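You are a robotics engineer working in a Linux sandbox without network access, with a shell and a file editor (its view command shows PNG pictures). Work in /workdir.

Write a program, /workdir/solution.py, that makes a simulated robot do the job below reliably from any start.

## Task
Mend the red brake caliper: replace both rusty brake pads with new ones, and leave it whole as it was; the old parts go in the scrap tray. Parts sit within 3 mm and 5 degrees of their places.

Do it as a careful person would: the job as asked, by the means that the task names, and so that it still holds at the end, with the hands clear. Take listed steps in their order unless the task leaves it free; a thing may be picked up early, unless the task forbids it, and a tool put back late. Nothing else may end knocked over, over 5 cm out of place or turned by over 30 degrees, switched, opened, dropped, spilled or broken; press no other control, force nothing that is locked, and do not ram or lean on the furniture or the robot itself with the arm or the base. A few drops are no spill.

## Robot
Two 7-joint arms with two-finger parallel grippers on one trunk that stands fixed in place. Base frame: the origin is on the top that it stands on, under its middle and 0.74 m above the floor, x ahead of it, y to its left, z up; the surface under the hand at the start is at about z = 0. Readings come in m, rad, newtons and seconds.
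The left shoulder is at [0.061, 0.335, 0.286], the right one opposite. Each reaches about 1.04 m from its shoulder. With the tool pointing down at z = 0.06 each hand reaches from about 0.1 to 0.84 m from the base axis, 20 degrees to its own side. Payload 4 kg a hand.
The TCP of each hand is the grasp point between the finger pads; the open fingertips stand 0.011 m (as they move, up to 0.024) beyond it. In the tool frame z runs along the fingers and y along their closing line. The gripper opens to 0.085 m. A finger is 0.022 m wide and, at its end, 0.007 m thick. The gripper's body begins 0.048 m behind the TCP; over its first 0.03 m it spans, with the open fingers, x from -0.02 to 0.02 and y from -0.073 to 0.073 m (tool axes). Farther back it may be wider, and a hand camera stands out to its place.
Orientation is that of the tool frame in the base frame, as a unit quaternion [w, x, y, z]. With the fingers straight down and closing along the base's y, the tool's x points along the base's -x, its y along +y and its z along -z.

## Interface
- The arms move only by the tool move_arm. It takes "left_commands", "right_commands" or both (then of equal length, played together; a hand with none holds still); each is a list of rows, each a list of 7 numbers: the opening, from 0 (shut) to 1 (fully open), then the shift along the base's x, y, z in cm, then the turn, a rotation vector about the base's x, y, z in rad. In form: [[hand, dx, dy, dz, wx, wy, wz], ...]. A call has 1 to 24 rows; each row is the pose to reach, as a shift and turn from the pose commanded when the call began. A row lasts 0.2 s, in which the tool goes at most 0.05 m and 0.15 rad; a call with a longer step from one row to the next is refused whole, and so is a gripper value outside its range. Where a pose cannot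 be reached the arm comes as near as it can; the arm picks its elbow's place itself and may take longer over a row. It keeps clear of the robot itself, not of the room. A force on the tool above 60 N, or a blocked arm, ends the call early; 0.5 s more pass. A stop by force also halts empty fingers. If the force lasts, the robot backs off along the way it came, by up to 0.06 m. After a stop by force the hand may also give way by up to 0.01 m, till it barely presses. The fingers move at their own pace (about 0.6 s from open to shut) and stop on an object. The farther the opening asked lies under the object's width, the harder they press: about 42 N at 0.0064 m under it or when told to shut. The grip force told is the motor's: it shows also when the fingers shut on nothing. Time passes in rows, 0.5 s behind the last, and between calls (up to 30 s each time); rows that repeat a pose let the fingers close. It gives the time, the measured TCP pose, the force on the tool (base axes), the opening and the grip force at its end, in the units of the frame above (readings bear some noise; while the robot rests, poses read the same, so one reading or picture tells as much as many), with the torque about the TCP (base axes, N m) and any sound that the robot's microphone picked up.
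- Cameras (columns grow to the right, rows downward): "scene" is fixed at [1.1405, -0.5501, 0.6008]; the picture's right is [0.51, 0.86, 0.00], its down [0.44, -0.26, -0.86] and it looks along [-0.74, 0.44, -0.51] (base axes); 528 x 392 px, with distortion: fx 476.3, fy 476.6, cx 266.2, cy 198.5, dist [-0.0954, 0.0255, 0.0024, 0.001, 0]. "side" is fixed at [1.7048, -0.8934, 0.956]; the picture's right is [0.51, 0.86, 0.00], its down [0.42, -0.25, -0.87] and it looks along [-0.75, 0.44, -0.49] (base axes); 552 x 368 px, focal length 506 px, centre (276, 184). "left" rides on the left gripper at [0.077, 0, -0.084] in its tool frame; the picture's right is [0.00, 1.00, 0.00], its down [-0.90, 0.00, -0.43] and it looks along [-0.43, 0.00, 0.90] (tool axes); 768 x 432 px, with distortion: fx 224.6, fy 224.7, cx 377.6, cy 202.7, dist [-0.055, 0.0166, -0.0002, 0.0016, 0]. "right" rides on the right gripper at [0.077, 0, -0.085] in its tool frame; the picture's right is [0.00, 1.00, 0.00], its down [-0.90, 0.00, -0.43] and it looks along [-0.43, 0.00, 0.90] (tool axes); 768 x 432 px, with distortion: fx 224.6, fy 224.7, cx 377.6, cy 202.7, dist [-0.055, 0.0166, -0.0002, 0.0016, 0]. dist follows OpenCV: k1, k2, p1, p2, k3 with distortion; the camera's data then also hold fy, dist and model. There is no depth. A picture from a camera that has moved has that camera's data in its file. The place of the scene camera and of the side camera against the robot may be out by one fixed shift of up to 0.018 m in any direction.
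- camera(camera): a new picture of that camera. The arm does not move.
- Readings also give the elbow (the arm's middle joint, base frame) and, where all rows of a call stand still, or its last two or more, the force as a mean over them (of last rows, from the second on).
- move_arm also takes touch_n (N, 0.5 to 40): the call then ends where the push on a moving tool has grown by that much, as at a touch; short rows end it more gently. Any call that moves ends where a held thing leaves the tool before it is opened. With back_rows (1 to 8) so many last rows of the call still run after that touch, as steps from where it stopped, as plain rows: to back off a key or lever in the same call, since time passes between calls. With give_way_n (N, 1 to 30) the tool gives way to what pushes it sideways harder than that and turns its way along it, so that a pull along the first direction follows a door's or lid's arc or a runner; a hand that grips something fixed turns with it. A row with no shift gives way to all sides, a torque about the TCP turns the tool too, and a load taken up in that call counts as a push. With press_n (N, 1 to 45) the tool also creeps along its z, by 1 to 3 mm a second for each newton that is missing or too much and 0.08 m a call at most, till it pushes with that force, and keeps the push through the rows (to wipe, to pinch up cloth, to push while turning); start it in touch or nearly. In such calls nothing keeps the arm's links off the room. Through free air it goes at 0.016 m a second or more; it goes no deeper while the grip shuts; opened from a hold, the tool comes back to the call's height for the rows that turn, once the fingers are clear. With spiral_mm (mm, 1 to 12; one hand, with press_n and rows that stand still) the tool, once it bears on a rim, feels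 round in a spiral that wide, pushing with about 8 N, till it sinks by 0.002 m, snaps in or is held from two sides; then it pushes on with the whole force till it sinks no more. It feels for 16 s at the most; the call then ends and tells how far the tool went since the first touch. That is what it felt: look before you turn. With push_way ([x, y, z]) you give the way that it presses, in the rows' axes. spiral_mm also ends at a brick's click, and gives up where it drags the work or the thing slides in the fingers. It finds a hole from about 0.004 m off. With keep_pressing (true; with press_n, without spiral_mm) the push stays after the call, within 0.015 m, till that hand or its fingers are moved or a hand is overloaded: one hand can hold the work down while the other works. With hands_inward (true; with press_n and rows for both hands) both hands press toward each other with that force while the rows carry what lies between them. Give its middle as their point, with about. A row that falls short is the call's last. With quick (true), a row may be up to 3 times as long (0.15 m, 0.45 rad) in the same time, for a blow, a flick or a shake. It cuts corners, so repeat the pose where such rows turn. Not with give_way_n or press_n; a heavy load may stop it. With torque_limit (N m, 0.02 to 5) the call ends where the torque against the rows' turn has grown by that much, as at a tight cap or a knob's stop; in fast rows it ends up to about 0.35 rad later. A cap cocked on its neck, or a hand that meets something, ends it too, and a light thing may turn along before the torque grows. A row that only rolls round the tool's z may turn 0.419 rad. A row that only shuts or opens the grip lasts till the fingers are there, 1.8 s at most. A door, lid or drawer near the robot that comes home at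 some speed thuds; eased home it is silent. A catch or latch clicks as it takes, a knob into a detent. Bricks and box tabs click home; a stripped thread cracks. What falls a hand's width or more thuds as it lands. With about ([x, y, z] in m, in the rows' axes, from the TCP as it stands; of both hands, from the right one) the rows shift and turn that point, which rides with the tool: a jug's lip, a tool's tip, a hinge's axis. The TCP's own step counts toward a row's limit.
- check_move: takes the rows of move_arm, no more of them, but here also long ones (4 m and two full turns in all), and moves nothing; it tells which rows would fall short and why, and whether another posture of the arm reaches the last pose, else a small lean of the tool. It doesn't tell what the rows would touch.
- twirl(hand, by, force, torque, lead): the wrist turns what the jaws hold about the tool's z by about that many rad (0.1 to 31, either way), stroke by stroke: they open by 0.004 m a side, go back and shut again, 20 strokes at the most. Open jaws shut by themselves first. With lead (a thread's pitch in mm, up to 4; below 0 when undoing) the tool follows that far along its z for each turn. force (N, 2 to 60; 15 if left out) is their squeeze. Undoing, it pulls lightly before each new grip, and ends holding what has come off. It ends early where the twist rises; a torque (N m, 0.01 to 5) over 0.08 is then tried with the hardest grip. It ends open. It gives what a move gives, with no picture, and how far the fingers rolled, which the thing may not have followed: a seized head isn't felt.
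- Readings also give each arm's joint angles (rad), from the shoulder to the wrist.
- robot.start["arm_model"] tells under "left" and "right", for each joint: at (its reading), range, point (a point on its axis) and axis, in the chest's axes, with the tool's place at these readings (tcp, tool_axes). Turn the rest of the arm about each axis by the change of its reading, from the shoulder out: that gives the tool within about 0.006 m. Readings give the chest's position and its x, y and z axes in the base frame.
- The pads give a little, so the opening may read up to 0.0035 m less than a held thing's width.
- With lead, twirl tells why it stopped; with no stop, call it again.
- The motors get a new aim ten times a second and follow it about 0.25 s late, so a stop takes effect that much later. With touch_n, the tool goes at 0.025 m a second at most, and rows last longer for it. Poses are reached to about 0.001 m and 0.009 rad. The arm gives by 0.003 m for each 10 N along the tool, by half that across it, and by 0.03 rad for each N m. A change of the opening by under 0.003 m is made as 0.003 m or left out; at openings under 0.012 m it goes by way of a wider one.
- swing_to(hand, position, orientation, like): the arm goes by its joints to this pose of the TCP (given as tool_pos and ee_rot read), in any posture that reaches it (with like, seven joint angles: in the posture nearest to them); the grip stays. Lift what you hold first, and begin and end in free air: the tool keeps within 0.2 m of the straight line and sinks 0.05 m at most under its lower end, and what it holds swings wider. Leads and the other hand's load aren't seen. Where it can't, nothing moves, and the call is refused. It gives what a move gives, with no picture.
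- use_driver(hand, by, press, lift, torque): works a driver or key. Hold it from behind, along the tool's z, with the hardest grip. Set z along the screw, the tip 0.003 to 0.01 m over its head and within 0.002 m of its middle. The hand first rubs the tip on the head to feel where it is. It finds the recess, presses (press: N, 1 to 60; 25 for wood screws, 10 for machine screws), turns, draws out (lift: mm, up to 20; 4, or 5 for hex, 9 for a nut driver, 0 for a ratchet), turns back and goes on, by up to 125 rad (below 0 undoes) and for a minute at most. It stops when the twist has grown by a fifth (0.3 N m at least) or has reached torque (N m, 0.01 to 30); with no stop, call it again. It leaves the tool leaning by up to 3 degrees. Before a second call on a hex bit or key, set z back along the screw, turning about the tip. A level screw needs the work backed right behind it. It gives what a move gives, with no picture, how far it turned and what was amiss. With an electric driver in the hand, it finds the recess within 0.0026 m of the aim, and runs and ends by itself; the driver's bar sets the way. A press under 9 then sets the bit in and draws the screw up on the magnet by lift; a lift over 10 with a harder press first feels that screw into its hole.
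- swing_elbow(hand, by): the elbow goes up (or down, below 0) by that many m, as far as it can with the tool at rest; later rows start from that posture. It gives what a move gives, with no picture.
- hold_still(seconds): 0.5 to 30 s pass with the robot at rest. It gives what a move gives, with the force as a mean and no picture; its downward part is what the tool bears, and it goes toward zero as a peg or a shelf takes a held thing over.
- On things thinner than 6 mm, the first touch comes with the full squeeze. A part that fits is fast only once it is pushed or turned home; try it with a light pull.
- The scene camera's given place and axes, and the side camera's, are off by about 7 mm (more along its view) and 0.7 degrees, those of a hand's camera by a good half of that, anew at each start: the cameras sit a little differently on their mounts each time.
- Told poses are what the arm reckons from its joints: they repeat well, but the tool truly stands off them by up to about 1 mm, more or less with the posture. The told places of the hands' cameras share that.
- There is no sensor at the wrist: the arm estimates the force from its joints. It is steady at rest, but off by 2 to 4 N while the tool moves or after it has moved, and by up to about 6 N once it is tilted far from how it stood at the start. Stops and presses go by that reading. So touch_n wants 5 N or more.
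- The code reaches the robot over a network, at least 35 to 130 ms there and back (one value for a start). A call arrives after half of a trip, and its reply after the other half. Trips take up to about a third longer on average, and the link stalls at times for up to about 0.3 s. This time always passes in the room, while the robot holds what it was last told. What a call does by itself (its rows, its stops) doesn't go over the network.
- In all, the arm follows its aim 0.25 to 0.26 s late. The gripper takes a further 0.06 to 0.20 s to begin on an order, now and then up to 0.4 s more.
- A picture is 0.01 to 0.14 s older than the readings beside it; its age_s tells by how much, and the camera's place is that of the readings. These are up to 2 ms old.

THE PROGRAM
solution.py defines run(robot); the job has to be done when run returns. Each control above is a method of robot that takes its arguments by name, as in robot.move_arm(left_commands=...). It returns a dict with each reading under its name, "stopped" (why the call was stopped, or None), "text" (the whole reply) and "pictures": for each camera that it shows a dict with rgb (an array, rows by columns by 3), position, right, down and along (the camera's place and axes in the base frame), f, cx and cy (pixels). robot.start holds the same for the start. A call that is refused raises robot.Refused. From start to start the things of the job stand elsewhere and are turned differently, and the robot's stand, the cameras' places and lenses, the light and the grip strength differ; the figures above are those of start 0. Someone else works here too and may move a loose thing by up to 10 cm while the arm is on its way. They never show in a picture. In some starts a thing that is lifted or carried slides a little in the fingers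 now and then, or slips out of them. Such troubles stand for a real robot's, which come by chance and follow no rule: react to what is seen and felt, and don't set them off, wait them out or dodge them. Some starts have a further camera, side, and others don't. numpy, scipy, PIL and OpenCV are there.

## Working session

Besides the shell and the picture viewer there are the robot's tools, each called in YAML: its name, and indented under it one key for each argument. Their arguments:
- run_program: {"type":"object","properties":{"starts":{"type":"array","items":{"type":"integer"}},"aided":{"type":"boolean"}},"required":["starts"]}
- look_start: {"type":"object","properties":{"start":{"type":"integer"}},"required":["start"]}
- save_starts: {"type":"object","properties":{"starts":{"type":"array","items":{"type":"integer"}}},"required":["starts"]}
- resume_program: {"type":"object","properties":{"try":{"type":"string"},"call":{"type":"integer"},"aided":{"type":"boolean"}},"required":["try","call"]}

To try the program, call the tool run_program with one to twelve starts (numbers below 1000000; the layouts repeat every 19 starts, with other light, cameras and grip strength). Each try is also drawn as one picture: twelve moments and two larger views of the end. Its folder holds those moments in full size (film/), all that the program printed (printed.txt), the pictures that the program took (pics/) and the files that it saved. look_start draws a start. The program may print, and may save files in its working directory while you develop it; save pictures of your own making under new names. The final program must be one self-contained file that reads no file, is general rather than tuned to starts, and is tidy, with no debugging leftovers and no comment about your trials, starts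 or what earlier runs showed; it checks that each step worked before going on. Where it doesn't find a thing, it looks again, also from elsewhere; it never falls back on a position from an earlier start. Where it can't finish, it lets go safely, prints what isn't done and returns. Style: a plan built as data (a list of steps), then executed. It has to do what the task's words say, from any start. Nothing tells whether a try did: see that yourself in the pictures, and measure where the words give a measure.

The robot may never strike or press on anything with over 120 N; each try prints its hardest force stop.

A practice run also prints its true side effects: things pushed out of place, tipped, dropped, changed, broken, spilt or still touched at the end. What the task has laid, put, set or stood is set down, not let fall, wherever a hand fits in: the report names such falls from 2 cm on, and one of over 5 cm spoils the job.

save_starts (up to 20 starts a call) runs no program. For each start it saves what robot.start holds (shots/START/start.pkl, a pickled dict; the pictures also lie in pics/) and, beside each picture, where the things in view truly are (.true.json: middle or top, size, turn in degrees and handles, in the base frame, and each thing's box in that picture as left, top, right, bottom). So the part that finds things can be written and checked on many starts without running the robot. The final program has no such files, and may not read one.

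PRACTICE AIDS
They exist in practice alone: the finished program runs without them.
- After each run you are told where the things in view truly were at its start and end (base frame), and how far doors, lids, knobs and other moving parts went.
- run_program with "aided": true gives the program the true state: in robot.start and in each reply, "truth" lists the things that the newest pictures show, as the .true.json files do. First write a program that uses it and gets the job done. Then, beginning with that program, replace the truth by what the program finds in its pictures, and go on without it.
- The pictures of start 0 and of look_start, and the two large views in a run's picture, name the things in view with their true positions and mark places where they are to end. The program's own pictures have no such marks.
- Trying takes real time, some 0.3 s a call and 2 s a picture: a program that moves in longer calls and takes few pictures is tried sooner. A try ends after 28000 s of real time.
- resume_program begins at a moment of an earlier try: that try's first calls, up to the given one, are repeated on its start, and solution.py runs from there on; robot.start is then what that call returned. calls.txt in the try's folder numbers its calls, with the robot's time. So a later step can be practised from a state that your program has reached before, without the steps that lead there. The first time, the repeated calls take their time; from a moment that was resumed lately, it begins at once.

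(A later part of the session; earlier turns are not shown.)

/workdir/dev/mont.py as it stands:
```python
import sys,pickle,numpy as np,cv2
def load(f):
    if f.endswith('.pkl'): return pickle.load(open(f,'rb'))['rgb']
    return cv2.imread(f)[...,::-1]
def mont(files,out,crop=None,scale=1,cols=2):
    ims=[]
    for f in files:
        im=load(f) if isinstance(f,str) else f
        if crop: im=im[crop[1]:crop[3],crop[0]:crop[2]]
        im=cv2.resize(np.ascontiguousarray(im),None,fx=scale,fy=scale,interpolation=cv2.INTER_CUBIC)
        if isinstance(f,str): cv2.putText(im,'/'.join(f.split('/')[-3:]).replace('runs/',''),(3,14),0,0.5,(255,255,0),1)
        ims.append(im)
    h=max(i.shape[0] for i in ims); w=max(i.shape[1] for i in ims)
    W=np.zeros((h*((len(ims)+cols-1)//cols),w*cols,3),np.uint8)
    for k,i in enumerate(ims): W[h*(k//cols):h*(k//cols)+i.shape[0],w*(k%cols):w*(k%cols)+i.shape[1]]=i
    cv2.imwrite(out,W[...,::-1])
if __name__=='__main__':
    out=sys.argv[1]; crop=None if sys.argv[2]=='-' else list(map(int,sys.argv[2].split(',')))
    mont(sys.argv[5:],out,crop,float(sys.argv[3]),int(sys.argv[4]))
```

```bash
cd /workdir && cat src/g_job.py
```

```text
# ------------------------------------------------------------------------------------------ job

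LENS_PLAY = 4, 4, 8, 0.008, 0.008, 0.008


class Job:
    """What is known of the bench, and the steps of the repair."""

    def __init__(self, robot):
        self.robot, self.worker = robot, None
        self.hands = [Hand(robot, side) for side in ("left", "right")]
        self.caliper, self.rack = Thing("caliper", caliper_shape()), Thing("rack", rack_shape())
        self.tray = Thing("scrap tray", tray_shape())
        self.parts = {part.name: part for part in (
            Clip("clip"), Spring("spring"), Pin("first pin"), Pin("second pin"), Pad("first old pad", "rust", 8),
            Pad("second old pad", "rust", 8), Pad("first new pad", "blue", 15), Pad("second new pad", "blue", 15))}
        body = Thing("robot", body_shape([hand.shoulder for hand in self.hands]), np.eye(4))
        self.bench = Bench(body, [self.caliper, self.rack, self.tray, *self.parts.values()])

    # Finding the furniture

    def survey(self):
        """Finds the caliper, the rack and the tray, and learns how the hand camera sits on its mount."""
        for hand in self.hands:
            hand.move(raised(hand.aim, max(0, 420 - hand.aim[2, 3])))
        views = next(filter(None, map(self.overview, self.sightings())), None)
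        if not views:
            raise GiveUp("the caliper was not found")
        self.bench.learn(views)
        self.find_stand(self.tray, views)
        loaded = Thing("rack", rack_shape() + [solid.moved(slot) for slot in RACK_SLOTS for solid in pad_shape("blue", 15)])
        self.find_stand(loaded, views)
        self.rack.pose = loaded.pose
        slots = sorted((self.rack.pose @ slot for slot in RACK_SLOTS), key=lambda slot: norm(slot[:3, 3] - self.worker.hand.shoulder))
        self.parts["first new pad"].pose, self.parts["second new pad"].pose = slots
        self.bench.learn(views)
        close = self.worker.look(apply(self.caliper.pose, (0, 0, 70)), 165, 4, self.caliper)
        clip, merits = self.parts["clip"], []
        for _ in range(2):
            self.caliper.pose = self.caliper.pose @ turn("z", 180)
            self.fill_seats()
            merits.append(search(clip, close, self.bench.others(clip), [clip.seat], np.eye(3), FLAT)[1])
        self.caliper.pose = self.caliper.pose @ turn("z", 180 * (merits[0] > merits[1]))
        self.fill_seats()
        if self.calibrate(views + close, (6, 4, 3, 2, 2)) < 0.45:
            raise GiveUp("the caliper does not look as expected")
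        self.fill_seats()
        self.bench.learn(views + close)

    def sightings(self):
        """Places where the caliper may stand, from one camera after the other."""
        for name in ("scene", *self.robot.start["pictures"]):
            view = View(self.robot.camera(camera=name)["pictures"][name])
            view.tones -= view.wood()
            for pose in self.bench.patches(self.caliper, np.nan_to_num(self.bench.paint(view, "red", 60), nan=1), 2):
                if min(norm(pose[:2, 3] - hand.shoulder[:2]) for hand in self.hands) < 700:
                    yield pose

    def overview(self, guess):
        """Looks at a place from high up with the nearer arm; gives the views if the caliper is there."""
        hand, idle = sorted(self.hands, key=lambda hand: norm(guess[:2, 3] - hand.shoulder[:2]))
        self.worker = Worker(hand, self.bench)
        idle.swing(shift(400, idle.shoulder[1], 420) @ turn("z", 180) @ DOWN)
        hand.swing(shift(400, hand.shoulder[1], 380) @ turn("z", 180) @ DOWN)
        views = self.worker.look(guess[:3, 3] + (0, 0, 40), 430, 3)
        guesses = [shift(x, y) @ guess @ turn("z", yaw) for x, y in itertools.product(range(-60, 61, 20), repeat=2)
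                   for yaw in range(0, 180, 15)]
        if views:
            search(self.caliper, views, [], guesses, np.eye(3), 8 * FLAT)
            starts = [self.caliper.pose @ turn("z", yaw) for yaw in (0, 90)]
            self.caliper.pose = max(starts, key=lambda start: refine(
                Thing("trial", self.caliper.solids, start), list(map(copy, views)), [], start, 8 * FLAT, LENS_PLAY, (8, 6, 4, 3))[0])
            if self.calibrate(views, (8, 6, 4, 3)) > 0.5:
                return views
        self.caliper.pose = None

    def calibrate(self, views, reaches):
        fit, move = refine(self.caliper, views, self.bench.others(self.caliper), self.caliper.pose, 8 * FLAT, LENS_PLAY, reaches)
        self.worker.lens = self.worker.lens @ move
        return fit

    def fill_seats(self):
        seats = {"clip": shift(-41, 0, 106), "spring": shift(z=84), "first pin": shift(2, -PIN_Y, PIN_Z),
                 "second pin": shift(2, PIN_Y, PIN_Z)}
        for name, yaw in (("first", 180), ("second", 0)):
            seats[name + " old pad"] = seats[name + " new pad"] = turn("z", yaw) @ shift(-26, 0, 40)
        for name, part in self.parts.items():
            part.seat = self.caliper.pose @ seats[name]
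            part.pose = part.pose if "new" in name else part.seat

    def find_stand(self, thing, views):
        """Finds the rack or the tray as a gap in the bench's wood; looks from other places if need be."""
        for offset in (-300, 0), (300, 0), (0, -200), (0, 200), None:
            thing.pose, others, results = None, self.bench.others(thing), []
            for patch in self.bench.patches(thing, ~(self.bench.wood | self.bench.footprints(others))):
                spins = [patch @ turn("z", yaw) for yaw in range(0, 360, 30)]
                match = search(thing, views, others, spins, np.eye(3), 8 * FLAT)[1]
                results.append((match * best_fit(thing, views, others, scatter(thing.pose), 5 * FLAT), thing.pose))
            merit, pose = max(results, key=lambda result: result[0])
            thing.pose = pose if merit > 0.3 else None
            if merit > 0.3:
                return
            if offset:
                views = views + self.worker.look(apply(self.caliper.pose, (*offset, 0)), 420, 1)
                self.bench.learn(views)
        raise GiveUp(f"the {thing.name} was not found")

    def track_tray(self, views):
        """Follows the tray if it has been moved, and tells whether it has stayed in its place."""
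        tray, before, contents = self.tray, self.tray.pose, self.in_tray()
        for attempt in range(4):
            if attempt:
                views = self.worker.look(apply(before, tray.middle), 260 + 50 * attempt, 2, tray)
                guesses = [shift(x, y) @ before @ turn("z", yaw) for x, y in itertools.product(range(-140, 141, 20), repeat=2)
                           for yaw in range(-75, 76, 15)]
                search(tray, views, self.bench.others(tray, *contents), guesses, np.eye(3), 8 * FLAT, self.bench.is_bare)
            if best_fit(tray, views, self.bench.others(tray), scatter(tray.pose), 4 * FLAT) > 0.45:
                break
        else:
            raise GiveUp("the scrap tray was lost from sight")
        stayed = norm(apply(before, tray.corners) - apply(tray.pose, tray.corners), axis=1).max() < 10
        for part in () if stayed else contents:
            part.pose = tray.pose @ inv(before) @ part.pose
        return stayed

    def in_tray(self):
        return [part for part in self.parts.values() if part is not self.worker.held and self.is_scrapped(part)]

    # Finding the parts

    def find(self, part, sides):
        """Looks from so many sides where the part should be, then around there, then all over the bench."""
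        expected, under = part.pose, part.centre * (1, 1, 0)
        places = [(under, 300), (under, 420), *((thing.centre, 400) for thing in (self.caliper, self.rack, self.tray))]
        for place in None, *places:
            part.pose = expected
            if place:
                self.spot(part, self.worker.look(*place, 3, part))
            if self.measure(part, self.worker.look(part.centre, 170, 4 if place else sides, part)):
                return
        raise GiveUp(f"the {part.name} was not found")

    def spot(self, part, views, within=2000):
        """Takes the part to be whatever the views show in its colours that nothing else accounts for."""
        others, before, is_bare = self.bench.others(part), part.pose, self.bench.is_bare
        hints = [hint for view in views for hint in Evidence(view, part, others, part.centre[None], within, is_bare).hints(30)
                 if norm(hint - part.centre) < within + part.radius]
        if hints:
            guesses = [shift(*hint) @ turn("z", yaw) @ lie for hint in hints for yaw in range(0, 360, 20) for lie in part.rests]
            search(part, views, others, guesses, np.eye(3), FREE * (8, 8, 8, 10, 10, 10), is_bare)
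            if search(part, views, others, part.doubles(), np.eye(3), FREE * (4, 4, 4, 6, 6, 6), is_bare)[0] > 0.08:
                return True
        part.pose = before
        return False

    def measure(self, part, views):
        """Fits the part to close views, and tells whether they bear that out."""
        others, fittings, believed, is_bare = self.bench.others(part), part.fittings(), part.pose, self.bench.is_bare
        if isinstance(part, Pin) and fittings:
            gain = search(part, views, others, fittings, part.seat[:3, :3], ALONG + SLACK, is_bare)[0]
            if best_fit(part, views, others, [part.pose], ALONG + SLACK, part.seat[:3, :3], (3, 2, 2)) + 2 * gain > 0.85:
                part.pose = part.seat @ shift((inv(part.seat) @ part.pose)[0, 3])
                return True
        landings = [self.bench.landing(part, pose, 40) for pose, tilt in part.toppled() if tilt < 65]
        search(part, views, others, [believed, *(pose for pose in landings if pose is not None)], np.eye(3), 4 * FREE, is_bare)
        merit, pose = self.judge(part, views, [part.pose, believed, *fittings[:1]])
        if merit < max(1.3, part.MERIT + 0.6) and not part.is_seated() and self.spot(part, views, 70):
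            merit, pose = max((merit, pose), self.judge(part, views, [part.pose]), key=lambda result: result[0])
        part.pose = min((pose @ twin for twin in part.TWINS), key=lambda twin: norm(gap(twin, believed)[3:]))
        return merit > (0.5 if part.is_seated() else part.MERIT)

    def judge(self, part, views, starts):
        """Fits the part freely, then to its seat or onto what it lies on if it is near; gives a merit and the pose."""
        others, is_bare = self.bench.others(part), self.bench.is_bare
        fit = best_fit(part, views, others, starts, 2 * FREE)
        free, (level, tilt) = part.pose, part.toppled()[0]
        landing = self.bench.landing(part, level, 6)
        if part.is_seated():
            part.pose = part.seat
        elif tilt < 9 and landing is not None:
            search(part, views, others, [landing], np.eye(3), 2 * FLAT, is_bare)
            resting = best_fit(part, views, others, [part.pose], 2 * FLAT, reaches=(3, 2, 2)) + 0.15
            fit, part.pose = (resting, part.pose) if resting > fit else (fit, free)
        points = apply(part.pose, part.hull)
        adrift = max(-points[:, 2].min(), self.bench.clearance(points, others, hilly=False).min(), 4) - 4
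        return fit + 2 * search(part, views, others, [part.pose], np.eye(3), 0 * FREE, is_bare)[0] - adrift / 6, part.pose

    def is_out(self, part):
        """Whether the part lies low, beside the caliper."""
        points = apply(inv(self.caliper.pose) @ part.pose, part.hull)
        return points[:, 2].min() < 8 and np.abs(points[:, :2]).max(1).min() > 70

    def is_scrapped(self, part):
        points = apply(inv(self.tray.pose) @ part.pose, part.hull)
        return np.all(np.abs(points[:, :2]) < (87, 67)) and points[:, 2].min() < 15

    def is_seated(self, part):
        return part.is_seated()

    # Moving the parts

    def take(self, part, grip):
        """Picks the part up; if it lies loose, after a last look at it from just above."""
        worker, planned = self.worker, part.pose
        if worker.held:
            return
        if not part.is_seated():
            worker.hand.opening = Hand.WIDE
            worker.go(hover(part.pose @ grip.pose))
            views, others = [worker.picture()], self.bench.others(part)
            search(part, views, others, [planned], np.eye(3), 6 * FLAT, self.bench.is_bare)
            if best_fit(part, views, others, [planned, part.pose], 3 * FLAT) < 0.35 or not part.is_at(planned, 6, 8):
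                raise Mishap(f"the {part.name} is not where it was")
            part.pose = planned
        worker.grasp(part, grip)
        worker.lift()

    def put_aside(self, part):
        """Sets the part on a free bit of the bench, as near as can be to lying ready to be fitted."""
        worker, ready = self.worker, part.rests[0]
        fitting = [grip._replace(cost=choice.cost) for grip, sitting in part.bench_grips([ready], 75)
                   if grip.exact and (choice := worker.pair(part, [sitting], *part.targets()))]
        righting = [grip for grip, _ in part.bench_grips([ready, *part.leans], 50)]
        stages = [(fitting, ready), *((part.grips[:8], rest) for rest in part.leans + [ready] * bool(part.leans)),
                  *itertools.product((righting, part.grips[:60]), part.rests[::-1])]

        def is_handy(goal):
            jogs = [shift(*goal[:3, 3] + (x, y, 0)) @ turn("z", x * y / 9) @ frame(goal[:3, :3]) for x in (-6, 6) for y in (-6, 6)]
            grips = (worker.reachable(part, jog, wanted) for jog in jogs)
            return (all(worker.pair(part, some, *part.targets()) if wanted is fitting else any(some) for some in grips)
                    and len(worker.viewpoints(goal[:3, 3], 170, 2, part)) == 2)

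        if not worker.held:
            part.been.append(part.centre)
        for wanted, rest in stages:
            goals, costs = self.bench.spots(part, rest, self.caliper.centre, worker.hand.shoulder)
            if not wanted or not len(goals):
                continue
            costs += np.min([grip.cost + worker.hand.strain(goals @ grip.pose) for grip in wanted], 0)
            costs += sum(3 * (norm(goals[:, :2, 3] - place[:2], axis=1) < 40) for place in part.been)
            choice = worker.choose(part, part.grips, goals[:, None], costs, True, is_handy)
            if choice:
                self.take(part, choice.grip)
                worker.go(hover(choice.goal @ worker.grip.pose))
                return worker.set_down(choice.goal)
        raise Mishap(f"there is no way to move the {part.name}")

    def scrap(self, pad):
        """Leans the pad into a clear part of the tray and lets it slide off the fingers."""
        worker, goals, costs = self.worker, [], []
        if not worker.held:
            self.track_tray(worker.look(self.tray.centre, 230, 1, self.tray))
        for x, y, yaw, side in itertools.product(range(-40, 41, 10), (-12, 0, 12), range(0, 360, 30), SIDES):
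            flat = shift(x, y, 4) @ turn("z", yaw) @ pad.rests[1 + (side < 0)]
            margin = (np.array([81, 61]) - np.abs(apply(flat, pad.corners)[:, :2])).min()
            crowding = sum(max(0, 80 - norm(apply(self.tray.pose, (x, y, 5)) - other.centre)) for other in self.in_tray())
            for lean in (0, 45, 55) if margin > 4 else ():
                goals.append([self.tray.pose @ raised(flat, 2) @ turn("y", -side * lean)])
                costs.append(max(0, 12 - margin) / 5 + crowding / 10 + (40 - abs(x)) / 20 + (lean > 45))
        choice = worker.choose(pad, pad.grips, goals, costs, True)
        if not choice:
            return self.put_aside(pad)
        self.take(pad, choice.grip)
        worker.go(hover(choice.goal @ worker.grip.pose))
        if self.track_tray([worker.picture()]):
            worker.set_down(choice.goal)

    def fetch(self, part):
        """Takes the part so that it can be fitted and gives the goal; else sets it down for a new grip."""
        worker = self.worker
        choice = (not worker.held or worker.grip.exact) and worker.choose(part, [grip for grip in part.grips if grip.exact], *part.targets())
        if not choice:
            return self.put_aside(part)
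        self.take(part, choice.grip)
        return choice.goal

    def fit(self, part):
        """Lowers a pad, the spring or the clip into its seat, shifting it a little when it catches."""
        worker, hand, entry = self.worker, self.worker.hand, part.ENTRY
        goal = self.fetch(part)
        if goal is None:
            return

        def tool(offset):
            return shift(*part.seat[:3, :3] @ (np.array(offset) + (*trim, 0))) @ goal @ worker.grip.pose

        def height():
            return (hand.pose @ inv(worker.grip.pose))[2, 3] - goal[2, 3]

        for attempt, trim in enumerate(itertools.islice(part.trims, entry.tries)):
            worker.feel(tool(entry.way[0]), force=20) if attempt else worker.go(tool(entry.way[0]))
            hand.settle(tool(entry.way[0]))
            if not worker.feel(*map(tool, entry.way[1:]), pace=3):
                continue
            hand.settle(tool(entry.way[-1]))
            hand.heard = ""
            worker.feel(tool((*entry.way[-1][:2], -5)), force=8, pace=2.5)
            if entry.force and height() < entry.entered and "snap" not in hand.heard:
                worker.feel(tool((*entry.way[-1][:2], -14)), force=entry.force, pace=2)
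            if entry.sound in hand.heard and height() < entry.landed:
                worker.expect(hand.move(raised(hand.pose, 0.5)))
                return worker.release()
        worker.grip = worker.grip._replace(exact=False)
        raise Mishap(f"the {part.name} does not go in")

    def work(self, pin, end, by_head):
        """Grips a pin that is in its hole, and twists it along till it stands out by so much."""
        worker, out = self.worker, pin.stand_out()
        station, width, lead, swing = (51 - np.clip(min(out, end), 0, 4), 11, 7, 17) if by_head else (23.5, 6, 12, 11)
        choice = worker.choose(pin, pin.grips_at(station, width), [pin.stroke(out, end, swing)])
        worker.expect(choice, f"the {pin.name} is out of reach")
        worker.grasp(pin, choice.grip)
        worker.twist(pin.seat, end - out, lead, swing)

    def draw(self, pin):
        """Twists the pin out, first by its head, then with the fingers behind the head."""
        worker, out = self.worker, pin.stand_out()
        if out is not None and out < 28:
            self.work(pin, 34, by_head=True)
            return worker.release()
        if out is not None:
            self.work(pin, 98, by_head=False)
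            if pin.stand_out() is not None:
                return worker.release()
            pin.unroll(-worker.hand.pose[:3, 2])
            worker.grip = worker.grip._replace(pose=inv(pin.pose) @ worker.hand.pose, rise=7, exact=False)
            worker.lift()
        self.put_aside(pin)

    def insert(self, pin):
        """Starts the pin in its hole; one that is in it is pushed on, or twisted if pushing did not do."""
        worker, out = self.worker, pin.stand_out()
        if out is None:
            return self.start(pin)
        if out > pin.pushed_from - 3:
            pin.pushed_from = np.inf
            self.work(pin, max(out - 30, 0) - 0.5, by_head=True)
            return worker.release()
        pin.pushed_from = out
        knuckles = [grip._replace(pose=grip.pose @ shift(y=2), opening=0) for grip in pin.grips_at(68, 0, depth=18)]
        choice = worker.choose(pin, knuckles, [pin.stroke(out, -7, 0)])
        worker.expect(choice, f"the {pin.name} is out of reach")
        worker.hand.opening = 0
        worker.go(hover(pin.pose @ choice.grip.pose))
        worker.approach(pin.pose @ choice.grip.pose)
        worker.shove(pin.seat, out + 5)
        pin.pose = pin.seat
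        worker.expect(worker.hand.move(hover(worker.hand.aim), pace=10))

    def start(self, pin):
        """Feels the tip into the hole, and twists the pin in till the hole bears it."""
        worker, hand = self.worker, self.worker.hand
        goal = self.fetch(pin)
        if goal is None:
            return
        worker.go(raised(goal, 10) @ worker.grip.pose)
        for z, y in itertools.islice(pin.trims, 6):
            before = shift(*pin.seat[:3, :3] @ (0, y, z)) @ goal
            worker.feel(before @ worker.grip.pose, force=25)
            hand.settle(before @ worker.grip.pose)
            worker.feel(before @ shift(-20) @ worker.grip.pose, force=7, pace=2)
            if (inv(pin.seat) @ pin.pose)[0, 3] < 86.7:
                worker.twist(pin.pose, 48 - (inv(pin.seat) @ pin.pose)[0, 3], 7, 14)
                slides = [pin.pose @ shift(slide) for slide in range(0, 41, 2)]
                search(pin, [worker.picture()], self.bench.others(pin), slides, pin.pose[:3, :3], SLACK)
                if (inv(pin.seat) @ pin.pose)[0, 3] < 72:
                    pin.pushed_from = np.inf
                    return worker.release()
                break
        worker.feel(goal @ worker.grip.pose, force=40)
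        worker.grip = worker.grip._replace(exact=False)
        raise Mishap(f"the {pin.name} does not go in")

    # Running the plan

    def perform(self, step):
        """Looks and acts in turn till the part is seen to be where the step wants it."""
        part, worker, trouble = self.parts[step.part], self.worker, None
        for _ in range(24):
            try:
                worker.unwind()
                if not worker.held:
                    self.find(part, 4 if trouble else 2)
                    if step.is_done(self, part):
                        return
                step.act(self, part)
            except Mishap as mishap:
                trouble = mishap
                self.recover()
        raise GiveUp(trouble or f"the {part.name} did not stay in place")

    def recover(self):
        """Gets the hand clear after a mishap. It keeps a load that it still has, unless that is stuck."""
        worker, hand = self.worker, self.worker.hand
        part, up = worker.held, raised(hand.aim, np.clip(180 - hand.aim[2, 3], 0, 70))
        stuck = isinstance(part, Pin) and part.stand_out() is not None
        if part and (stuck or not worker.is_holding() or not hand.move(up, pace=8, touch_n=25)):
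            hand.jaws(worker.grip.opening)
            worker.held, landing = None, self.bench.landing(part, part.pose, part.centre[2])
            part.pose = part.pose if stuck or landing is None else landing
        if not hand.move(up, pace=8, touch_n=15) and not hand.stopped:
            hand.swing(worker.home())

    def withdraw(self):
        """Sets down whatever is still held, if need be right where it is, and takes the hand away."""
        worker, hand = self.worker, self.worker.hand
        for _ in range(3):
            try:
                if worker.held:
                    self.put_aside(worker.held)
                hand.opening = Hand.WIDE
                return worker.go(worker.home())
            except (Mishap, self.robot.Refused):
                self.recover()
        if worker.held:
            start = hand.aim
            hand.move(raised(start, -start[2, 3]), touch_n=8)
            hand.jaws(worker.grip.opening)
            hand.move(start, pace=10)


Step = namedtuple("Step", "words part act is_done")

PLAN = [
    Step("pull the clip off", "clip", Job.put_aside, Job.is_out),
    Step("draw the first pin", "first pin", Job.draw, Job.is_out),
    Step("draw the second pin", "second pin", Job.draw, Job.is_out),
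    Step("lift the spring off", "spring", Job.put_aside, Job.is_out),
    Step("scrap the first old pad", "first old pad", Job.scrap, Job.is_scrapped),
    Step("scrap the second old pad", "second old pad", Job.scrap, Job.is_scrapped),
    Step("fit the first new pad", "first new pad", Job.fit, Job.is_seated),
    Step("fit the second new pad", "second new pad", Job.fit, Job.is_seated),
    Step("put the spring back", "spring", Job.fit, Job.is_seated),
    Step("push the first pin home", "first pin", Job.insert, Job.is_seated),
    Step("push the second pin home", "second pin", Job.insert, Job.is_seated),
    Step("snap the clip on", "clip", Job.fit, Job.is_seated),
]


def run(robot):
    job, remaining = Job(robot), list(PLAN)
    try:
        job.survey()
        while remaining:
            job.perform(remaining[0])
            remaining.pop(0)
        print("Both pads are replaced and the caliper is whole again.")
    except (GiveUp, Mishap, robot.Refused) as reason:
        print(f"Stopped, because {reason}. Not done: {'; '.join(step.words for step in remaining)}.")
    finally:
        if job.worker:
            job.withdraw()
```

```bash
cd /workdir && cat dev/hooks.py dev/lib.py dev/build.sh dev/mockall.sh; wc -l dev/mock.py; ls runs | tail -30
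```

```text
# ---- dev hooks
import pickle, time, traceback, os
import warnings; warnings.filterwarnings("ignore", message="Gimbal")
np.set_printoptions(precision=1, suppress=True, linewidth=200)
_LOG = open("log.txt", "w"); _S = dict(calls=0, t=0, truth=[], pics=0, job=None, depth=0)
def log(*a):
    print(f"{_S['calls']:4d} {_S['t']:6.1f} " + "  " * _S['depth'] + " ".join(f"{x:.2f}" if isinstance(x, (float, np.floating)) else str(x) for x in a), file=_LOG, flush=True)
class Spy:
    def __init__(s, robot, start): s.r, s.start, s.Refused = robot, start, robot.Refused
    def __getattr__(s, name):
        if name.startswith('__'): raise AttributeError(name)
        def call(**k):
            try: r = getattr(s.r, name)(**k)
            except s.Refused as e: log("REFUSED", name, str(e)[:200]); raise
            _S['calls'] += 1; _S['t'] = r.get('time_s', _S['t'])
            if name == 'camera':
                t = r.get('truth') or []; _S['truth'] = t['things'] if isinstance(t, dict) else t; _S['pics'] += 1
            side = 'left' if 'left_commands' in k or k.get('hand') == 'left' else 'right'
            extra = [l[:150] for l in r['text'].split('\n') if 'heard' in l or 'out of reach' in l or 'refus' in l]
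            stop = r['stopped'] or ''
            if (stop or extra) and name != 'camera':
                log("  !", name, 1000 * np.array(r[side + '_tool_pos']), np.array(r[side + '_force']), f"touch {k.get('touch_n')}" if 'asked' in stop else stop[:110], *extra)
            return r
        return call
_NAMES = {'clip': 'pin clip', 'spring': 'cross spring', 'pin': 'pad pin', 'old pad': 'rusty brake pad', 'new pad': 'new brake pad', 'scrap tray': 'scrap tray'}
def terr(p):
    name = [v for k, v in _NAMES.items() if p.name.endswith(k)]
    ts = [t for t in _S['truth'] if name and t['name'] == name[0]]
    if not ts or p.pose is None: return ''
    t = min(ts, key=lambda t: norm(1e3 * np.array(t['centre']) - p.centre))
    return f"err {p.centre - 1e3 * np.array(t['centre'])} true yaw {t['yaw']} tilt {t['tilt']}"
def show(p):
    if p.pose is None: return 'None'
    s = f"{p.centre} ypr {Rotation.from_matrix(p.pose[:3, :3]).as_euler('ZYX', True)}"
    if getattr(p, 'seat', None) is not None and norm(p.seat[:3, 3] - p.pose[:3, 3]) < 110: s += f" seat {(inv(p.seat) @ p.pose)[:3, 3]}"
    return s + ' ' + terr(p)
def trace(cls, name, after=None, before=None):
    f = getattr(cls, name)
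    def g(self, *a, **k):
        if before: before(self, *a)
        _S['depth'] += bool(before); t0 = time.process_time()
        try: r = f(self, *a, **k)
        except (Mishap, GiveUp) as e:
            if not getattr(e, 'logged', 0): log("MISHAP in", name, e); e.logged = 1
            raise
        finally: _S['depth'] -= bool(before)
        if after: after(self, r, *a)
        if time.process_time() - t0 > 12 and not before: log("slow", name, time.process_time() - t0)
        return r
    setattr(cls, name, g)
def state(job):
    w = job.worker
    return dict(poses={t.name: (t.pose, getattr(t, 'seat', None)) for t in job.bench.things}, lens=w.lens, wood=w.wood, side=w.hand.side, aim=w.hand.aim,
                opening=w.hand.opening, held=w.held and w.held.name, grip=w.grip and tuple(w.grip), calls=_S['calls'], pose=w.hand.pose, width=w.hand.width, angles=w.hand.angles,
                maps=[np.packbits(job.bench.wood), np.packbits(job.bench.free)])
def restore(job, d):
    for t in job.bench.things: t.pose, t.seat = d['poses'].get(t.name, (t.pose, None))
    b = job.bench; b.wood = np.unpackbits(d['maps'][0]).reshape(b.free.shape) > 0; b.learn([])
    hand = [h for h in job.hands if h.side == d['side']][0]; w = job.worker = Worker(hand, b)
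    w.lens, w.wood, hand.aim, hand.opening, w.held, w.grip = d['lens'], d['wood'], d['aim'], d['opening'], job.parts.get(d['held']), d['grip'] and Grip(*d['grip'])
    hand.pose, hand.width, hand.angles = d['pose'], d['width'], d['angles']
def _picture(self):
    p = self.robot.camera(camera=self.side)["pictures"][self.side]
    if _S['job'] and _S['job'].worker:
        os.makedirs('v', exist_ok=True)
        pickle.dump(dict(p, state=state(_S['job']), truth=_S['truth']), open(f"v/{_S['calls']:04d}.pkl", 'wb'))
    return p
Hand.picture = _picture
_best_fit, _search = best_fit, search
def best_fit(thing, *a, **k):
    r = _best_fit(thing, *a, **k); log("  fit", thing.name, r, show(thing)); return r
def search(thing, *a, **k):
    r = _search(thing, *a, **k); log("  search", thing.name, *r, show(thing)); return r
def _step(job, step):
    log("=====", step.words, 'cpu', time.process_time(), 'pics', _S['pics']); pickle.dump(state(job), open(f"step{[s.words for s in PLAN].index(step.words)}.pkl", 'wb'))
def _choice(w, r, part, *a):
    if not r: return log("choose: none")
    tool = r[1] @ r[0].pose
    log("choose grip", r[0].pose[:3, 3], r[0].pose[:3, 2] * 10, 'w', r[0].width, 'cost', r[0].cost, 'goal', r[1][:3, 3], 'tool z', tool[:3, 2] * 10, 'q', w.hand.posture(tool))
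trace(Job, 'perform', before=_step)
trace(Job, 'calibrate', lambda j, r, *a: log("calibrate", r, show(j.caliper), gap(np.eye(4), j.worker.lens) * [1, 1, 1, 57, 57, 57]))
trace(Job, 'measure', lambda j, r, p, v: log("measure", p.name, r, show(p)))
trace(Job, 'recover', before=lambda j: log("recover"))
trace(Job, 'find', before=lambda j, p, n: log("find", p.name))
trace(Worker, 'choose', _choice)
trace(Worker, 'grasp', lambda w, r, p, g: log("grasped", p.name, w.hand.pose[:3, 3], 'w', w.hand.width, 'q', w.hand.angles))
trace(Worker, 'release', before=lambda w: log("release", w.held.name, show(w.held).split(' err')[0], w.hand.force))
trace(Worker, 'twist', lambda w, r, ax, d, *a: log("twist", d, '->', r, w.hand.force))
trace(Worker, 'shove', lambda w, r, ax, d: log("shove", d, (inv(ax) @ w.hand.pose)[:3, 3], w.hand.force))
trace(Job, 'judge', lambda j, r, *a: log("  judge", r[0]))
_feel = Worker.feel
def feel(w, *g, **k):
    r = _feel(w, *g, **k)
    if not r and w.held and w.held.seat is not None and norm(w.held.pose[:3, 3] - w.held.seat[:3, 3]) < 120: log("felt", w.held.name, (inv(w.held.seat) @ w.held.pose)[:3, 3], k.get('force'))
    return r
Worker.feel = feel
_shove = Worker.shove
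def shove(w, ax, d):
    move = w.hand.move
    def m(*g, **k): r = move(*g, **k); log("   shoving", (inv(ax) @ w.hand.pose)[:3, 3], w.hand.force @ ax[:3, :3]); return r
    w.hand.move = m
    try: _shove(w, ax, d)
    finally: del w.hand.move
Worker.shove = shove
for _n in ('start', 'fit', 'take', 'put_aside', 'scrap', 'draw', 'insert'):
    for _k, _s in enumerate(PLAN):
        if _s.act is getattr(Job, _n): PLAN[_k] = _s._replace(act=lambda j, p, _n=_n: getattr(j, _n)(p))
    trace(Job, _n)
trace(Worker, 'go'); trace(Worker, 'viewpoints'); trace(Job, 'spot')
import sys
_LINES = set()
def _line(code, n):
    if code.co_filename.endswith('solution.py'): _LINES.add(n)
    return sys.monitoring.DISABLE
try:
    sys.monitoring.use_tool_id(3, 'cov'); sys.monitoring.register_callback(3, sys.monitoring.events.LINE, _line); sys.monitoring.set_events(3, sys.monitoring.events.LINE)
except Exception as e: log('no coverage', e)
_play, _lift = Hand.play, Worker.lift
def lift(w):
    r = _S['rng']; _S['drop'] = None
    if r.random() < DROPS and _S.get('drops', 0) < 6 and w.held.name != _S.get('dropped'):
        _S['drop'] = r.uniform(15, 68) if r.random() < 0.5 else r.uniform(75, 220); _S['from'] = w.hand.pose[:3, 3]; _S['what'] = w.held
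    return _lift(w)
def play(hand, poses, **o):
    w = _S['job'] and _S['job'].worker
    if w and w.hand is hand and w.held and _S.get('drop') is not None and w.held is _S['what']:
        far = [k for k, p in enumerate(poses) if norm(p[:3, 3] - _S['from']) > _S['drop']]
        if far:
            if not _play(hand, poses[:far[0] + 1], **o): return False
            _S['drop'] = None; _S['drops'] = _S.get('drops', 0) + 1; _S['dropped'] = w.held.name; log('INJECTED DROP', w.held.name, hand.pose[:3, 3])
            hand.opening = min(w.grip.width + 10, 85); _play(hand, [hand.aim] * 5); hand.opening = 0; _play(hand, [hand.aim])
            hand.stopped = 'injected'; hand.text += ' left the tool'; return False
    if not (w and w.held): _S['drop'] = None
    return _play(hand, poses, **o)
Hand.play, Worker.lift = play, lift
_init, _survey, _run = Job.__init__, Job.survey, run
def _new_init(self, robot): _init(self, robot); _S['job'] = self
Job.__init__ = _new_init
def run(robot):
    global PLAN
    start = robot.start
    if 'arm_model' not in start:
        d = pickle.load(open(f"/workdir/{RESUME[0]}/step{RESUME[1]}.pkl", 'rb')); start = pickle.load(open(f"/workdir/{RESUME[0]}/start.pkl", 'rb'))
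        _S['calls'] = d['calls']; Job.survey = lambda job: restore(job, d); done = PLAN[:RESUME[1]]
        _perform = Job.perform; Job.perform = lambda job, step: None if step in done and not _S.get('on') else (_S.update(on=1), _perform(job, step))
    pickle.dump({k: v for k, v in start.items()}, open('start.pkl', 'wb'))
    _S['rng'] = np.random.default_rng(int(start['pictures']['scene']['rgb'].astype(int).sum()) + SEED)
    if UNTIL is not None: PLAN = PLAN[:UNTIL]
    try: _run(Spy(robot, start))
    except Exception: log(traceback.format_exc()); print(traceback.format_exc()[-900:])
    pickle.dump(_LINES, open('lines.pkl', 'wb'))
    log("end cpu", time.process_time(), 'pics', _S['pics'])
import pickle,glob,json,time,sys,os
for _f in sorted(glob.glob('/workdir/src/*.py')): exec(compile(open(_f).read(),_f,'exec'))
np.set_printoptions(precision=2,suppress=True,linewidth=170)
exec(open('/workdir/dev/mont.py').read().split('if __name__')[0])
class H_: pass
def V(f,lens=None,wood=None):
    p=pickle.load(open(f,'rb')); h=H_(); h.pose=frame(p['tR'],1e3*np.array(p['tp'])); h.width=p['width']*1e3
    v=View(p,h); v.truth=p['truth']['things'] if isinstance(p['truth'],dict) else p['truth']; v.tool=h.pose; v.name=f
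    if lens is not None: v.pose=v.pose@lens
    v.white=v.wood() if wood is None else wood; v.tones=v.tones-v.white
    return v
def true_caliper(s):
    s%=19
    return shift(530,135)@turn('z',180) if s in (6,8,9,12,16,18) else shift(165,-70)@turn('z',-90) if s in (1,15) else shift(470,-135)
def seated(C,new=False):
    P=lambda:pad_shape('blue',15) if new else pad_shape('rust',8)
    return [Thing('pad',P(),C@shift(-26,0,40)),Thing('pad',P(),C@shift(26,0,40)@turn('z',180)),Thing('spring',spring_shape(),C@shift(z=84)),
      Thing('pin',pin_shape(),C@shift(2,-27.5,96)),Thing('pin',pin_shape(),C@shift(2,27.5,96)),Thing('clip',clip_shape(),C@shift(-41,0,106))]
def draw(v,things,others=(),crop=None,scale=2,around=None,half=60):
    if around is not None:
        u=np.clip(v.project(around)[0],half,v.size-half).astype(int); crop=(u[0]-half,u[1]-half,u[0]+half,u[1]+half)
    crop=crop or (0,0,*v.size)
    im=cv2.resize(np.clip(v.rgb[crop[1]:crop[3],crop[0]:crop[2]],0,255).astype(np.uint8),None,fx=scale,fy=scale,interpolation=cv2.INTER_CUBIC)
    for t in things:
        for u in v.outline(t,[o for o in [*things,*others] if o is not t])[1]: cv2.circle(im,tuple(np.round(((u-crop[:2]+0.5)*scale-0.5)*4).astype(int).tolist()),2,(0,255,0),-1,shift=2)
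    return im
def err(A,B): return gap(B,A)*[1,1,1,57.3,57.3,57.3]

class FakeRobot:
    Refused=Exception
    def __init__(s,start): s.start=start
_NAMES = {'clip': 'pin clip', 'spring': 'cross spring', 'pin': 'pad pin', 'old pad': 'rusty brake pad', 'new pad': 'new brake pad', 'scrap tray': 'scrap tray'}
_jobs={}
def load(run,call):
    """job with state restored at that picture, and its view"""
    p=pickle.load(open(f'/workdir/runs/{run}/v/{call:04d}.pkl','rb')); d=p['state']
    if run not in _jobs:
        if len(_jobs)>2: _jobs.clear()
        _jobs[run]=Job(FakeRobot(pickle.load(open(f'/workdir/runs/{run}/start.pkl','rb'))))
    job=_jobs[run]
    for t in job.bench.things: t.pose,t.seat=d['poses'].get(t.name,(t.pose,None))
    b=job.bench; b.wood=np.unpackbits(d['maps'][0]).reshape(b.free.shape)>0; b.bare=b.widen(b.wood,[t for t in (job.caliper,job.rack,job.tray) if t.pose is not None]); b.learn([])
    hand=[h for h in job.hands if h.side==d['side']][0]; w=job.worker=Worker(hand,b)
    w.lens,w.wood,hand.aim,hand.opening,w.held,w.grip=d['lens'],d['wood'],d['aim'],d['opening'],job.parts.get(d['held']),d['grip'] and Grip(*d['grip'])
    hand.pose,hand.width,hand.angles=d['pose'],d['width'],d['angles']; hand.text=''
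    hand.picture=lambda:p
    v=w.picture(); v.truth=p['truth']; v.call=call
    return job,v
def calls(run): return sorted(int(os.path.basename(f)[:4]) for f in glob.glob(f'/workdir/runs/{run}/v/*.pkl'))
def true(v,part):
    name=[x for k,x in _NAMES.items() if part.name.endswith(k)][0]
    ts=[t for t in v.truth if t['name']==name]
    return min(ts,key=lambda t:norm(1e3*np.array(t['centre'])-part.centre)) if ts else None
#!/bin/bash
# usage: build.sh final | build.sh dev [UNTIL] [try step]
cd /workdir; cat src/*.py > solution.py
if [ "$1" != final ]; then cat dev/hooks.py >> solution.py; echo "DROPS = ${DROPS:-0}; SEED = ${SEED:-0}; UNTIL = ${2:-None}; RESUME = ('$3', ${4:-0})" >> solution.py; fi
[ -n "$3" ] && python3 -c "import pickle;print('call',pickle.load(open('$3/step$4.pkl','rb'))['calls'])"
python3 -m py_compile solution.py
#!/bin/bash
cd /workdir
(timeout 400 python3 -u dev/mock.py v 1 3 6 2 4 5 > /tmp/a.txt 2>&1 & timeout 400 python3 -u dev/mock.py v 15 7 8 9 10 12 > /tmp/b.txt 2>&1; wait)
cat /tmp/a.txt /tmp/b.txt | grep -E "w 20 |^start|UNREACH|mast|GIVE|views|none|Error" | uniq -c | sed -E 's/ +/ /g' | cut -c1-115 | awk '{n++} /start/{n=0} n<9'
61 dev/mock.py
025_start1
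025_start11
025_start15
025_start3
025_start6
025_start8
026_start10
026_start15
026_start3
026_start5
026_start8
026_start9
027_start115
027_start116
027_start118
027_start119
027_start121
027_start122
027_start126
027_start127
027_start130
027_start132
028_start133
028_start134
028_start139
028_start141
028_start144
028_start147
028_start148
028_start151
```

```bash
cd /workdir && cat dev/mock.py && time dev/mockall.sh
```

```text
exec(open('/workdir/dev/lib.py').read())
np.set_printoptions(precision=1,suppress=True,linewidth=190)
L=pickle.load(open('/workdir/dev/lenses.pkl','rb'))
def mock(s,verbose=True):
    st=pickle.load(open(f'/workdir/shots/{s}/start.pkl','rb'))
    class R: start=st; Refused=ValueError
    job=Job(R); C=true_caliper(s); job.caliper.pose=C; job.rack.pose=C@shift(-240,-20)
    vs=[V(f,L[s]) for f in sorted(glob.glob(f'/workdir/runs/019_start{s}/[oc]?.pkl'))]
    tt=[t for v in vs for t in v.truth if t['name']=='scrap tray'][0]; job.tray.pose=shift(*1e3*np.array(tt['centre'][:2]))@turn('z',tt['yaw'])
    hand=min(job.hands,key=lambda h:norm(C[:2,3]-h.shoulder[:2])); w=job.worker=Worker(hand,job.bench)
    job.parts['first new pad'].pose,job.parts['second new pad'].pose=sorted((job.rack.pose@x for x in RACK_SLOTS),key=lambda x:norm(x[:3,3]-hand.shoulder))
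    job.fill_seats(); job.bench.learn(vs); S=dict(rows=0,bad=0,w=0,worst=99)
    def play(poses,**k):
        P=np.array(poses); a=hand.posture(P); room=np.minimum(a-hand.limits[:,0],hand.limits[:,1]-a); room[:,3]=np.minimum(room[:,3],a[:,3]-0.1)
        if room.min()<0: print('      UNREACHABLE',P[room.min(1).argmin()][:3,3],a[room.min(1).argmin()])
        m=job.bench.clearance(apply(P,hand_points(round(hand.width))),[job.bench.body]).min()
        if m<-12: print('      mast/hill',m,P[-1][:3,3])
        S['rows']+=len(poses); hand.aim=hand.pose=poses[-1]; hand.angles=a[-1]; hand.width=max(hand.opening,S['w']); hand.heard='snap'; return True
    hand.play=play; hand.swing=lambda g:play([g]); hand.opening=85; play([shift(400,hand.shoulder[1],380)@turn('z',180)@DOWN])
    g0=w.grasp
    def grasp(part,grip): S['w']=grip.width; g0(part,grip)
    w.grasp=grasp; w.picture=lambda:None; globals()['search']=lambda *a:(1,1); hand.is_wound=lambda:False; job.track_tray=lambda v:True
    r0=w.release
    def release(): w.expect(); r0(); S['w']=0
    w.release=release
    def set_down(goal):
        p=w.held; hand.move(goal@w.grip.pose); w.release(); p.pose=p.toppled()[0][0] if 'old' not in p.name else goal@turn('y',np.degrees(np.arcsin(goal[2,2]))*-np.sign(goal[2,0]))
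        p.pose=raised(p.pose,-apply(p.pose,p.corners)[:,2].min()+3*('old' in p.name))
    w.set_down=set_down
    f0=w.feel
    def feel(*g,**k):
        r=f0(*g,**k); p=w.held
        if p is not None and p.seat is not None and p.is_at(p.seat,16,5) and p.pose[2,3]<p.seat[2,3]-1: hand.move(raised(hand.aim,p.seat[2,3]-p.pose[2,3])); w.expect()
        return r
    w.feel=feel
    def shove(ax,d): hand.move(ax@shift(-d)@inv(ax)@hand.aim)
    w.shove=shove
    def find(p,sides):
        n=len(w.look(p.centre,170,2,p))
        if n<2: print('      views',n)
        if isinstance(p,Pin): p.unroll()
        if p.is_seated(): p.pose=p.seat
    job.find=find
    def take(part,grip):
        if not w.held: w.grasp(part,grip); w.lift()
    job.take=take; c0=w.choose
    def choose(part,*a,**k):
        t=time.time(); r=c0(part,*a,**k)
        if not r: print('   none')
        elif verbose:
            A=(w.held.pose if w.held else part.pose)@r[0].pose; B=r[1]@r[0].pose
            print('   grip',r[0].pose[:3,3],'w',r[0].width,'c %.1f'%r[0].cost,'z',A[:3,2],'goal',r[1][:3,3],'z',B[:3,2],'strain %.1f'%hand.strain(B),'%.1fs'%(time.time()-t))
        return r
    w.choose=choose; t0=time.time()
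    for step in PLAN:
        if verbose: print(step.words)
        try: job.perform(step)
        except GiveUp as e: print('GIVE UP',step.words,e); break
    print('start',s,'rows',S['rows'],'cpu %.0f'%(time.time()-t0)); return job
if __name__=='__main__':
    for s in sys.argv[2:]: job=mock(int(s),sys.argv[1]=='v')
 1 grip [-9.5 0. 24.5] w 20 c 0.6 z [ 0. -0.5 -0.9] goal [ 440. -580. 3.] z [ 0.2 -0.8 -0.5] strain 0.0 1.6s
 1 none
 1 grip [-20.5 0. 24.5] w 20 c 0.0 z [ 0.2 -0.8 -0.5] goal [165. -29. 106.] z [-0. -0.5 -0.9] strain 0.3 0.0s
 1 start 1 rows 3531 cpu 17
 1 grip [-9.5 0. 24.5] w 20 c 0.1 z [ 0.5 0. -0.9] goal [ 640. -280. 3.] z [ 0.8 0.2 -0.5] strain 0.0 1.6s
 1 grip [-20.5 0. 24.5] w 20 c 0.3 z [ 0.8 0.2 -0.5] goal [ 429. -135. 106.] z [ 0.5 0. -0.9] strain 0.2 0.0s
 1 start 3 rows 2649 cpu 11
 1 grip [ 9.5 0. 24.5] w 20 c 0.0 z [ 0.5 -0. -0.9] goal [340. 80. 3.] z [ 0.4 0.7 -0.5] strain 0.8 6.4s
 1 none
 1 grip [18.5 0. 25.9] w 20 c 2.6 z [ 0.5 0.8 -0.3] goal [571. 135. 106.] z [ 0.3 -0. -0.9] strain 0.0 0.0s
 1 start 6 rows 2821 cpu 17
 1 grip [-9.5 0. 24.5] w 20 c 0.1 z [ 0.5 0. -0.9] goal [ 740. -260. 3.] z [ 0.8 0.2 -0.5] strain 0.0 1.5s
 1 grip [-20.5 0. 24.5] w 20 c 0.0 z [ 0.8 0.2 -0.5] goal [ 429. -135. 106.] z [ 0.5 0. -0.9] strain 0.2 0.0s
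 1 start 2 rows 2771 cpu 12
 1 grip [-9.5 0. 24.5] w 20 c 0.1 z [ 0.5 0. -0.9] goal [760. 40. 3.] z [ 0.8 0.2 -0.5] strain 0.0 1.7s
 1 grip [-20.5 0. 24.5] w 20 c 0.0 z [ 0.8 0.2 -0.5] goal [ 429. -135. 106.] z [ 0.5 -0. -0.9] strain 0.2 0.1s
 1 start 4 rows 2755 cpu 12
 1 none
 1 grip [ 9.5 0. 24.5] w 20 c 0.0 z [-0.5 0. -0.9] goal [ 600. -240. 3.] z [ 0.7 0.4 -0.5] strain 0.0 1.0s
 1 grip [20.5 0. 24.5] w 20 c 0.4 z [ 0.7 0.4 -0.5] goal [ 429. -135. 106.] z [ 0.5 -0. -0.9] strain 0.2 0.1s
 1 start 5 rows 2768 cpu 33
 1 grip [-9.5 0. 24.5] w 20 c 0.6 z [ 0. -0.5 -0.9] goal [ 480. -480. 3.] z [ 0.4 -0.8 -0.5] strain 0.0 2.0s
 1 none
 1 mast/hill -27.749077867221217 [153.7 202. 130.1]
 1 grip [-20.5 0. 24.5] w 20 c 0.2 z [ 0.4 -0.8 -0.5] goal [165. -29. 106.] z [ 0. -0.5 -0.9] strain 0.3 0.0s
 1 mast/hill -13.150532484171265 [165. -9.6 160.5]
 1 start 15 rows 3323 cpu 17
 1 grip [-9.5 0. 24.5] w 20 c 0.1 z [ 0.5 0. -0.9] goal [ 640. -260. 3.] z [ 0.8 0.2 -0.5] strain 0.0 1.9s
 1 grip [-20.5 0. 24.5] w 20 c 0.4 z [ 0.8 0.2 -0.5] goal [ 429. -135. 106.] z [ 0.5 -0. -0.9] strain 0.2 0.1s
 1 start 7 rows 2739 cpu 11
 1 grip [ 9.5 0. 24.5] w 20 c 0.0 z [ 0.5 -0. -0.9] goal [ 260. -100. 3.] z [-0.2 -0.8 -0.5] strain 0.0 4.7s
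 1 none
 1 grip [18.5 0. 25.9] w 20 c 0.8 z [-0.2 -0.9 -0.3] goal [571. 135. 106.] z [ 0.3 -0. -0.9] strain 0.0 0.1s
 1 start 8 rows 2918 cpu 15
 1 grip [ 9.5 0. 24.5] w 20 c 0.0 z [ 0.5 -0. -0.9] goal [700. 260. 3.] z [ 0.8 -0.2 -0.5] strain 0.0 3.0s
 1 none
 1 UNREACHABLE [796.1 150.3 238.2] [-0.3 1.2 0. 0. 0.1 1.7 1.6]
 1 grip [18.5 0. 25.9] w 20 c 0.8 z [ 0.9 -0.2 -0.3] goal [571. 135. 106.] z [ 0.3 -0. -0.9] strain 0.0 0.1s
 1 start 9 rows 2864 cpu 14
 1 grip [-9.5 0. 24.5] w 20 c 0.1 z [ 0.5 0. -0.9] goal [ 660. -260. 3.] z [ 0.8 0.2 -0.5] strain 0.0 1.2s
 1 grip [-20.5 -0. 24.5] w 20 c 0.1 z [ 0.8 0.2 -0.5] goal [ 429. -135. 106.] z [ 0.5 0. -0.9] strain 0.2 0.0s
 1 start 10 rows 2684 cpu 11
 1 grip [ 9.5 0. 24.5] w 20 c 0.0 z [ 0.5 -0. -0.9] goal [800. 300. 3.] z [ 0.9 0. -0.5] strain 0.0 12.0s
 1 none
 1 grip [18.5 0. 25.9] w 20 c 0.8 z [ 0.9 -0. -0.3] goal [571. 135. 106.] z [ 0.3 -0. -0.9] strain 0.0 0.1s
 1 start 12 rows 2809 cpu 24
real	1m44.547s
user	3m21.643s
sys	0m1.756s
```

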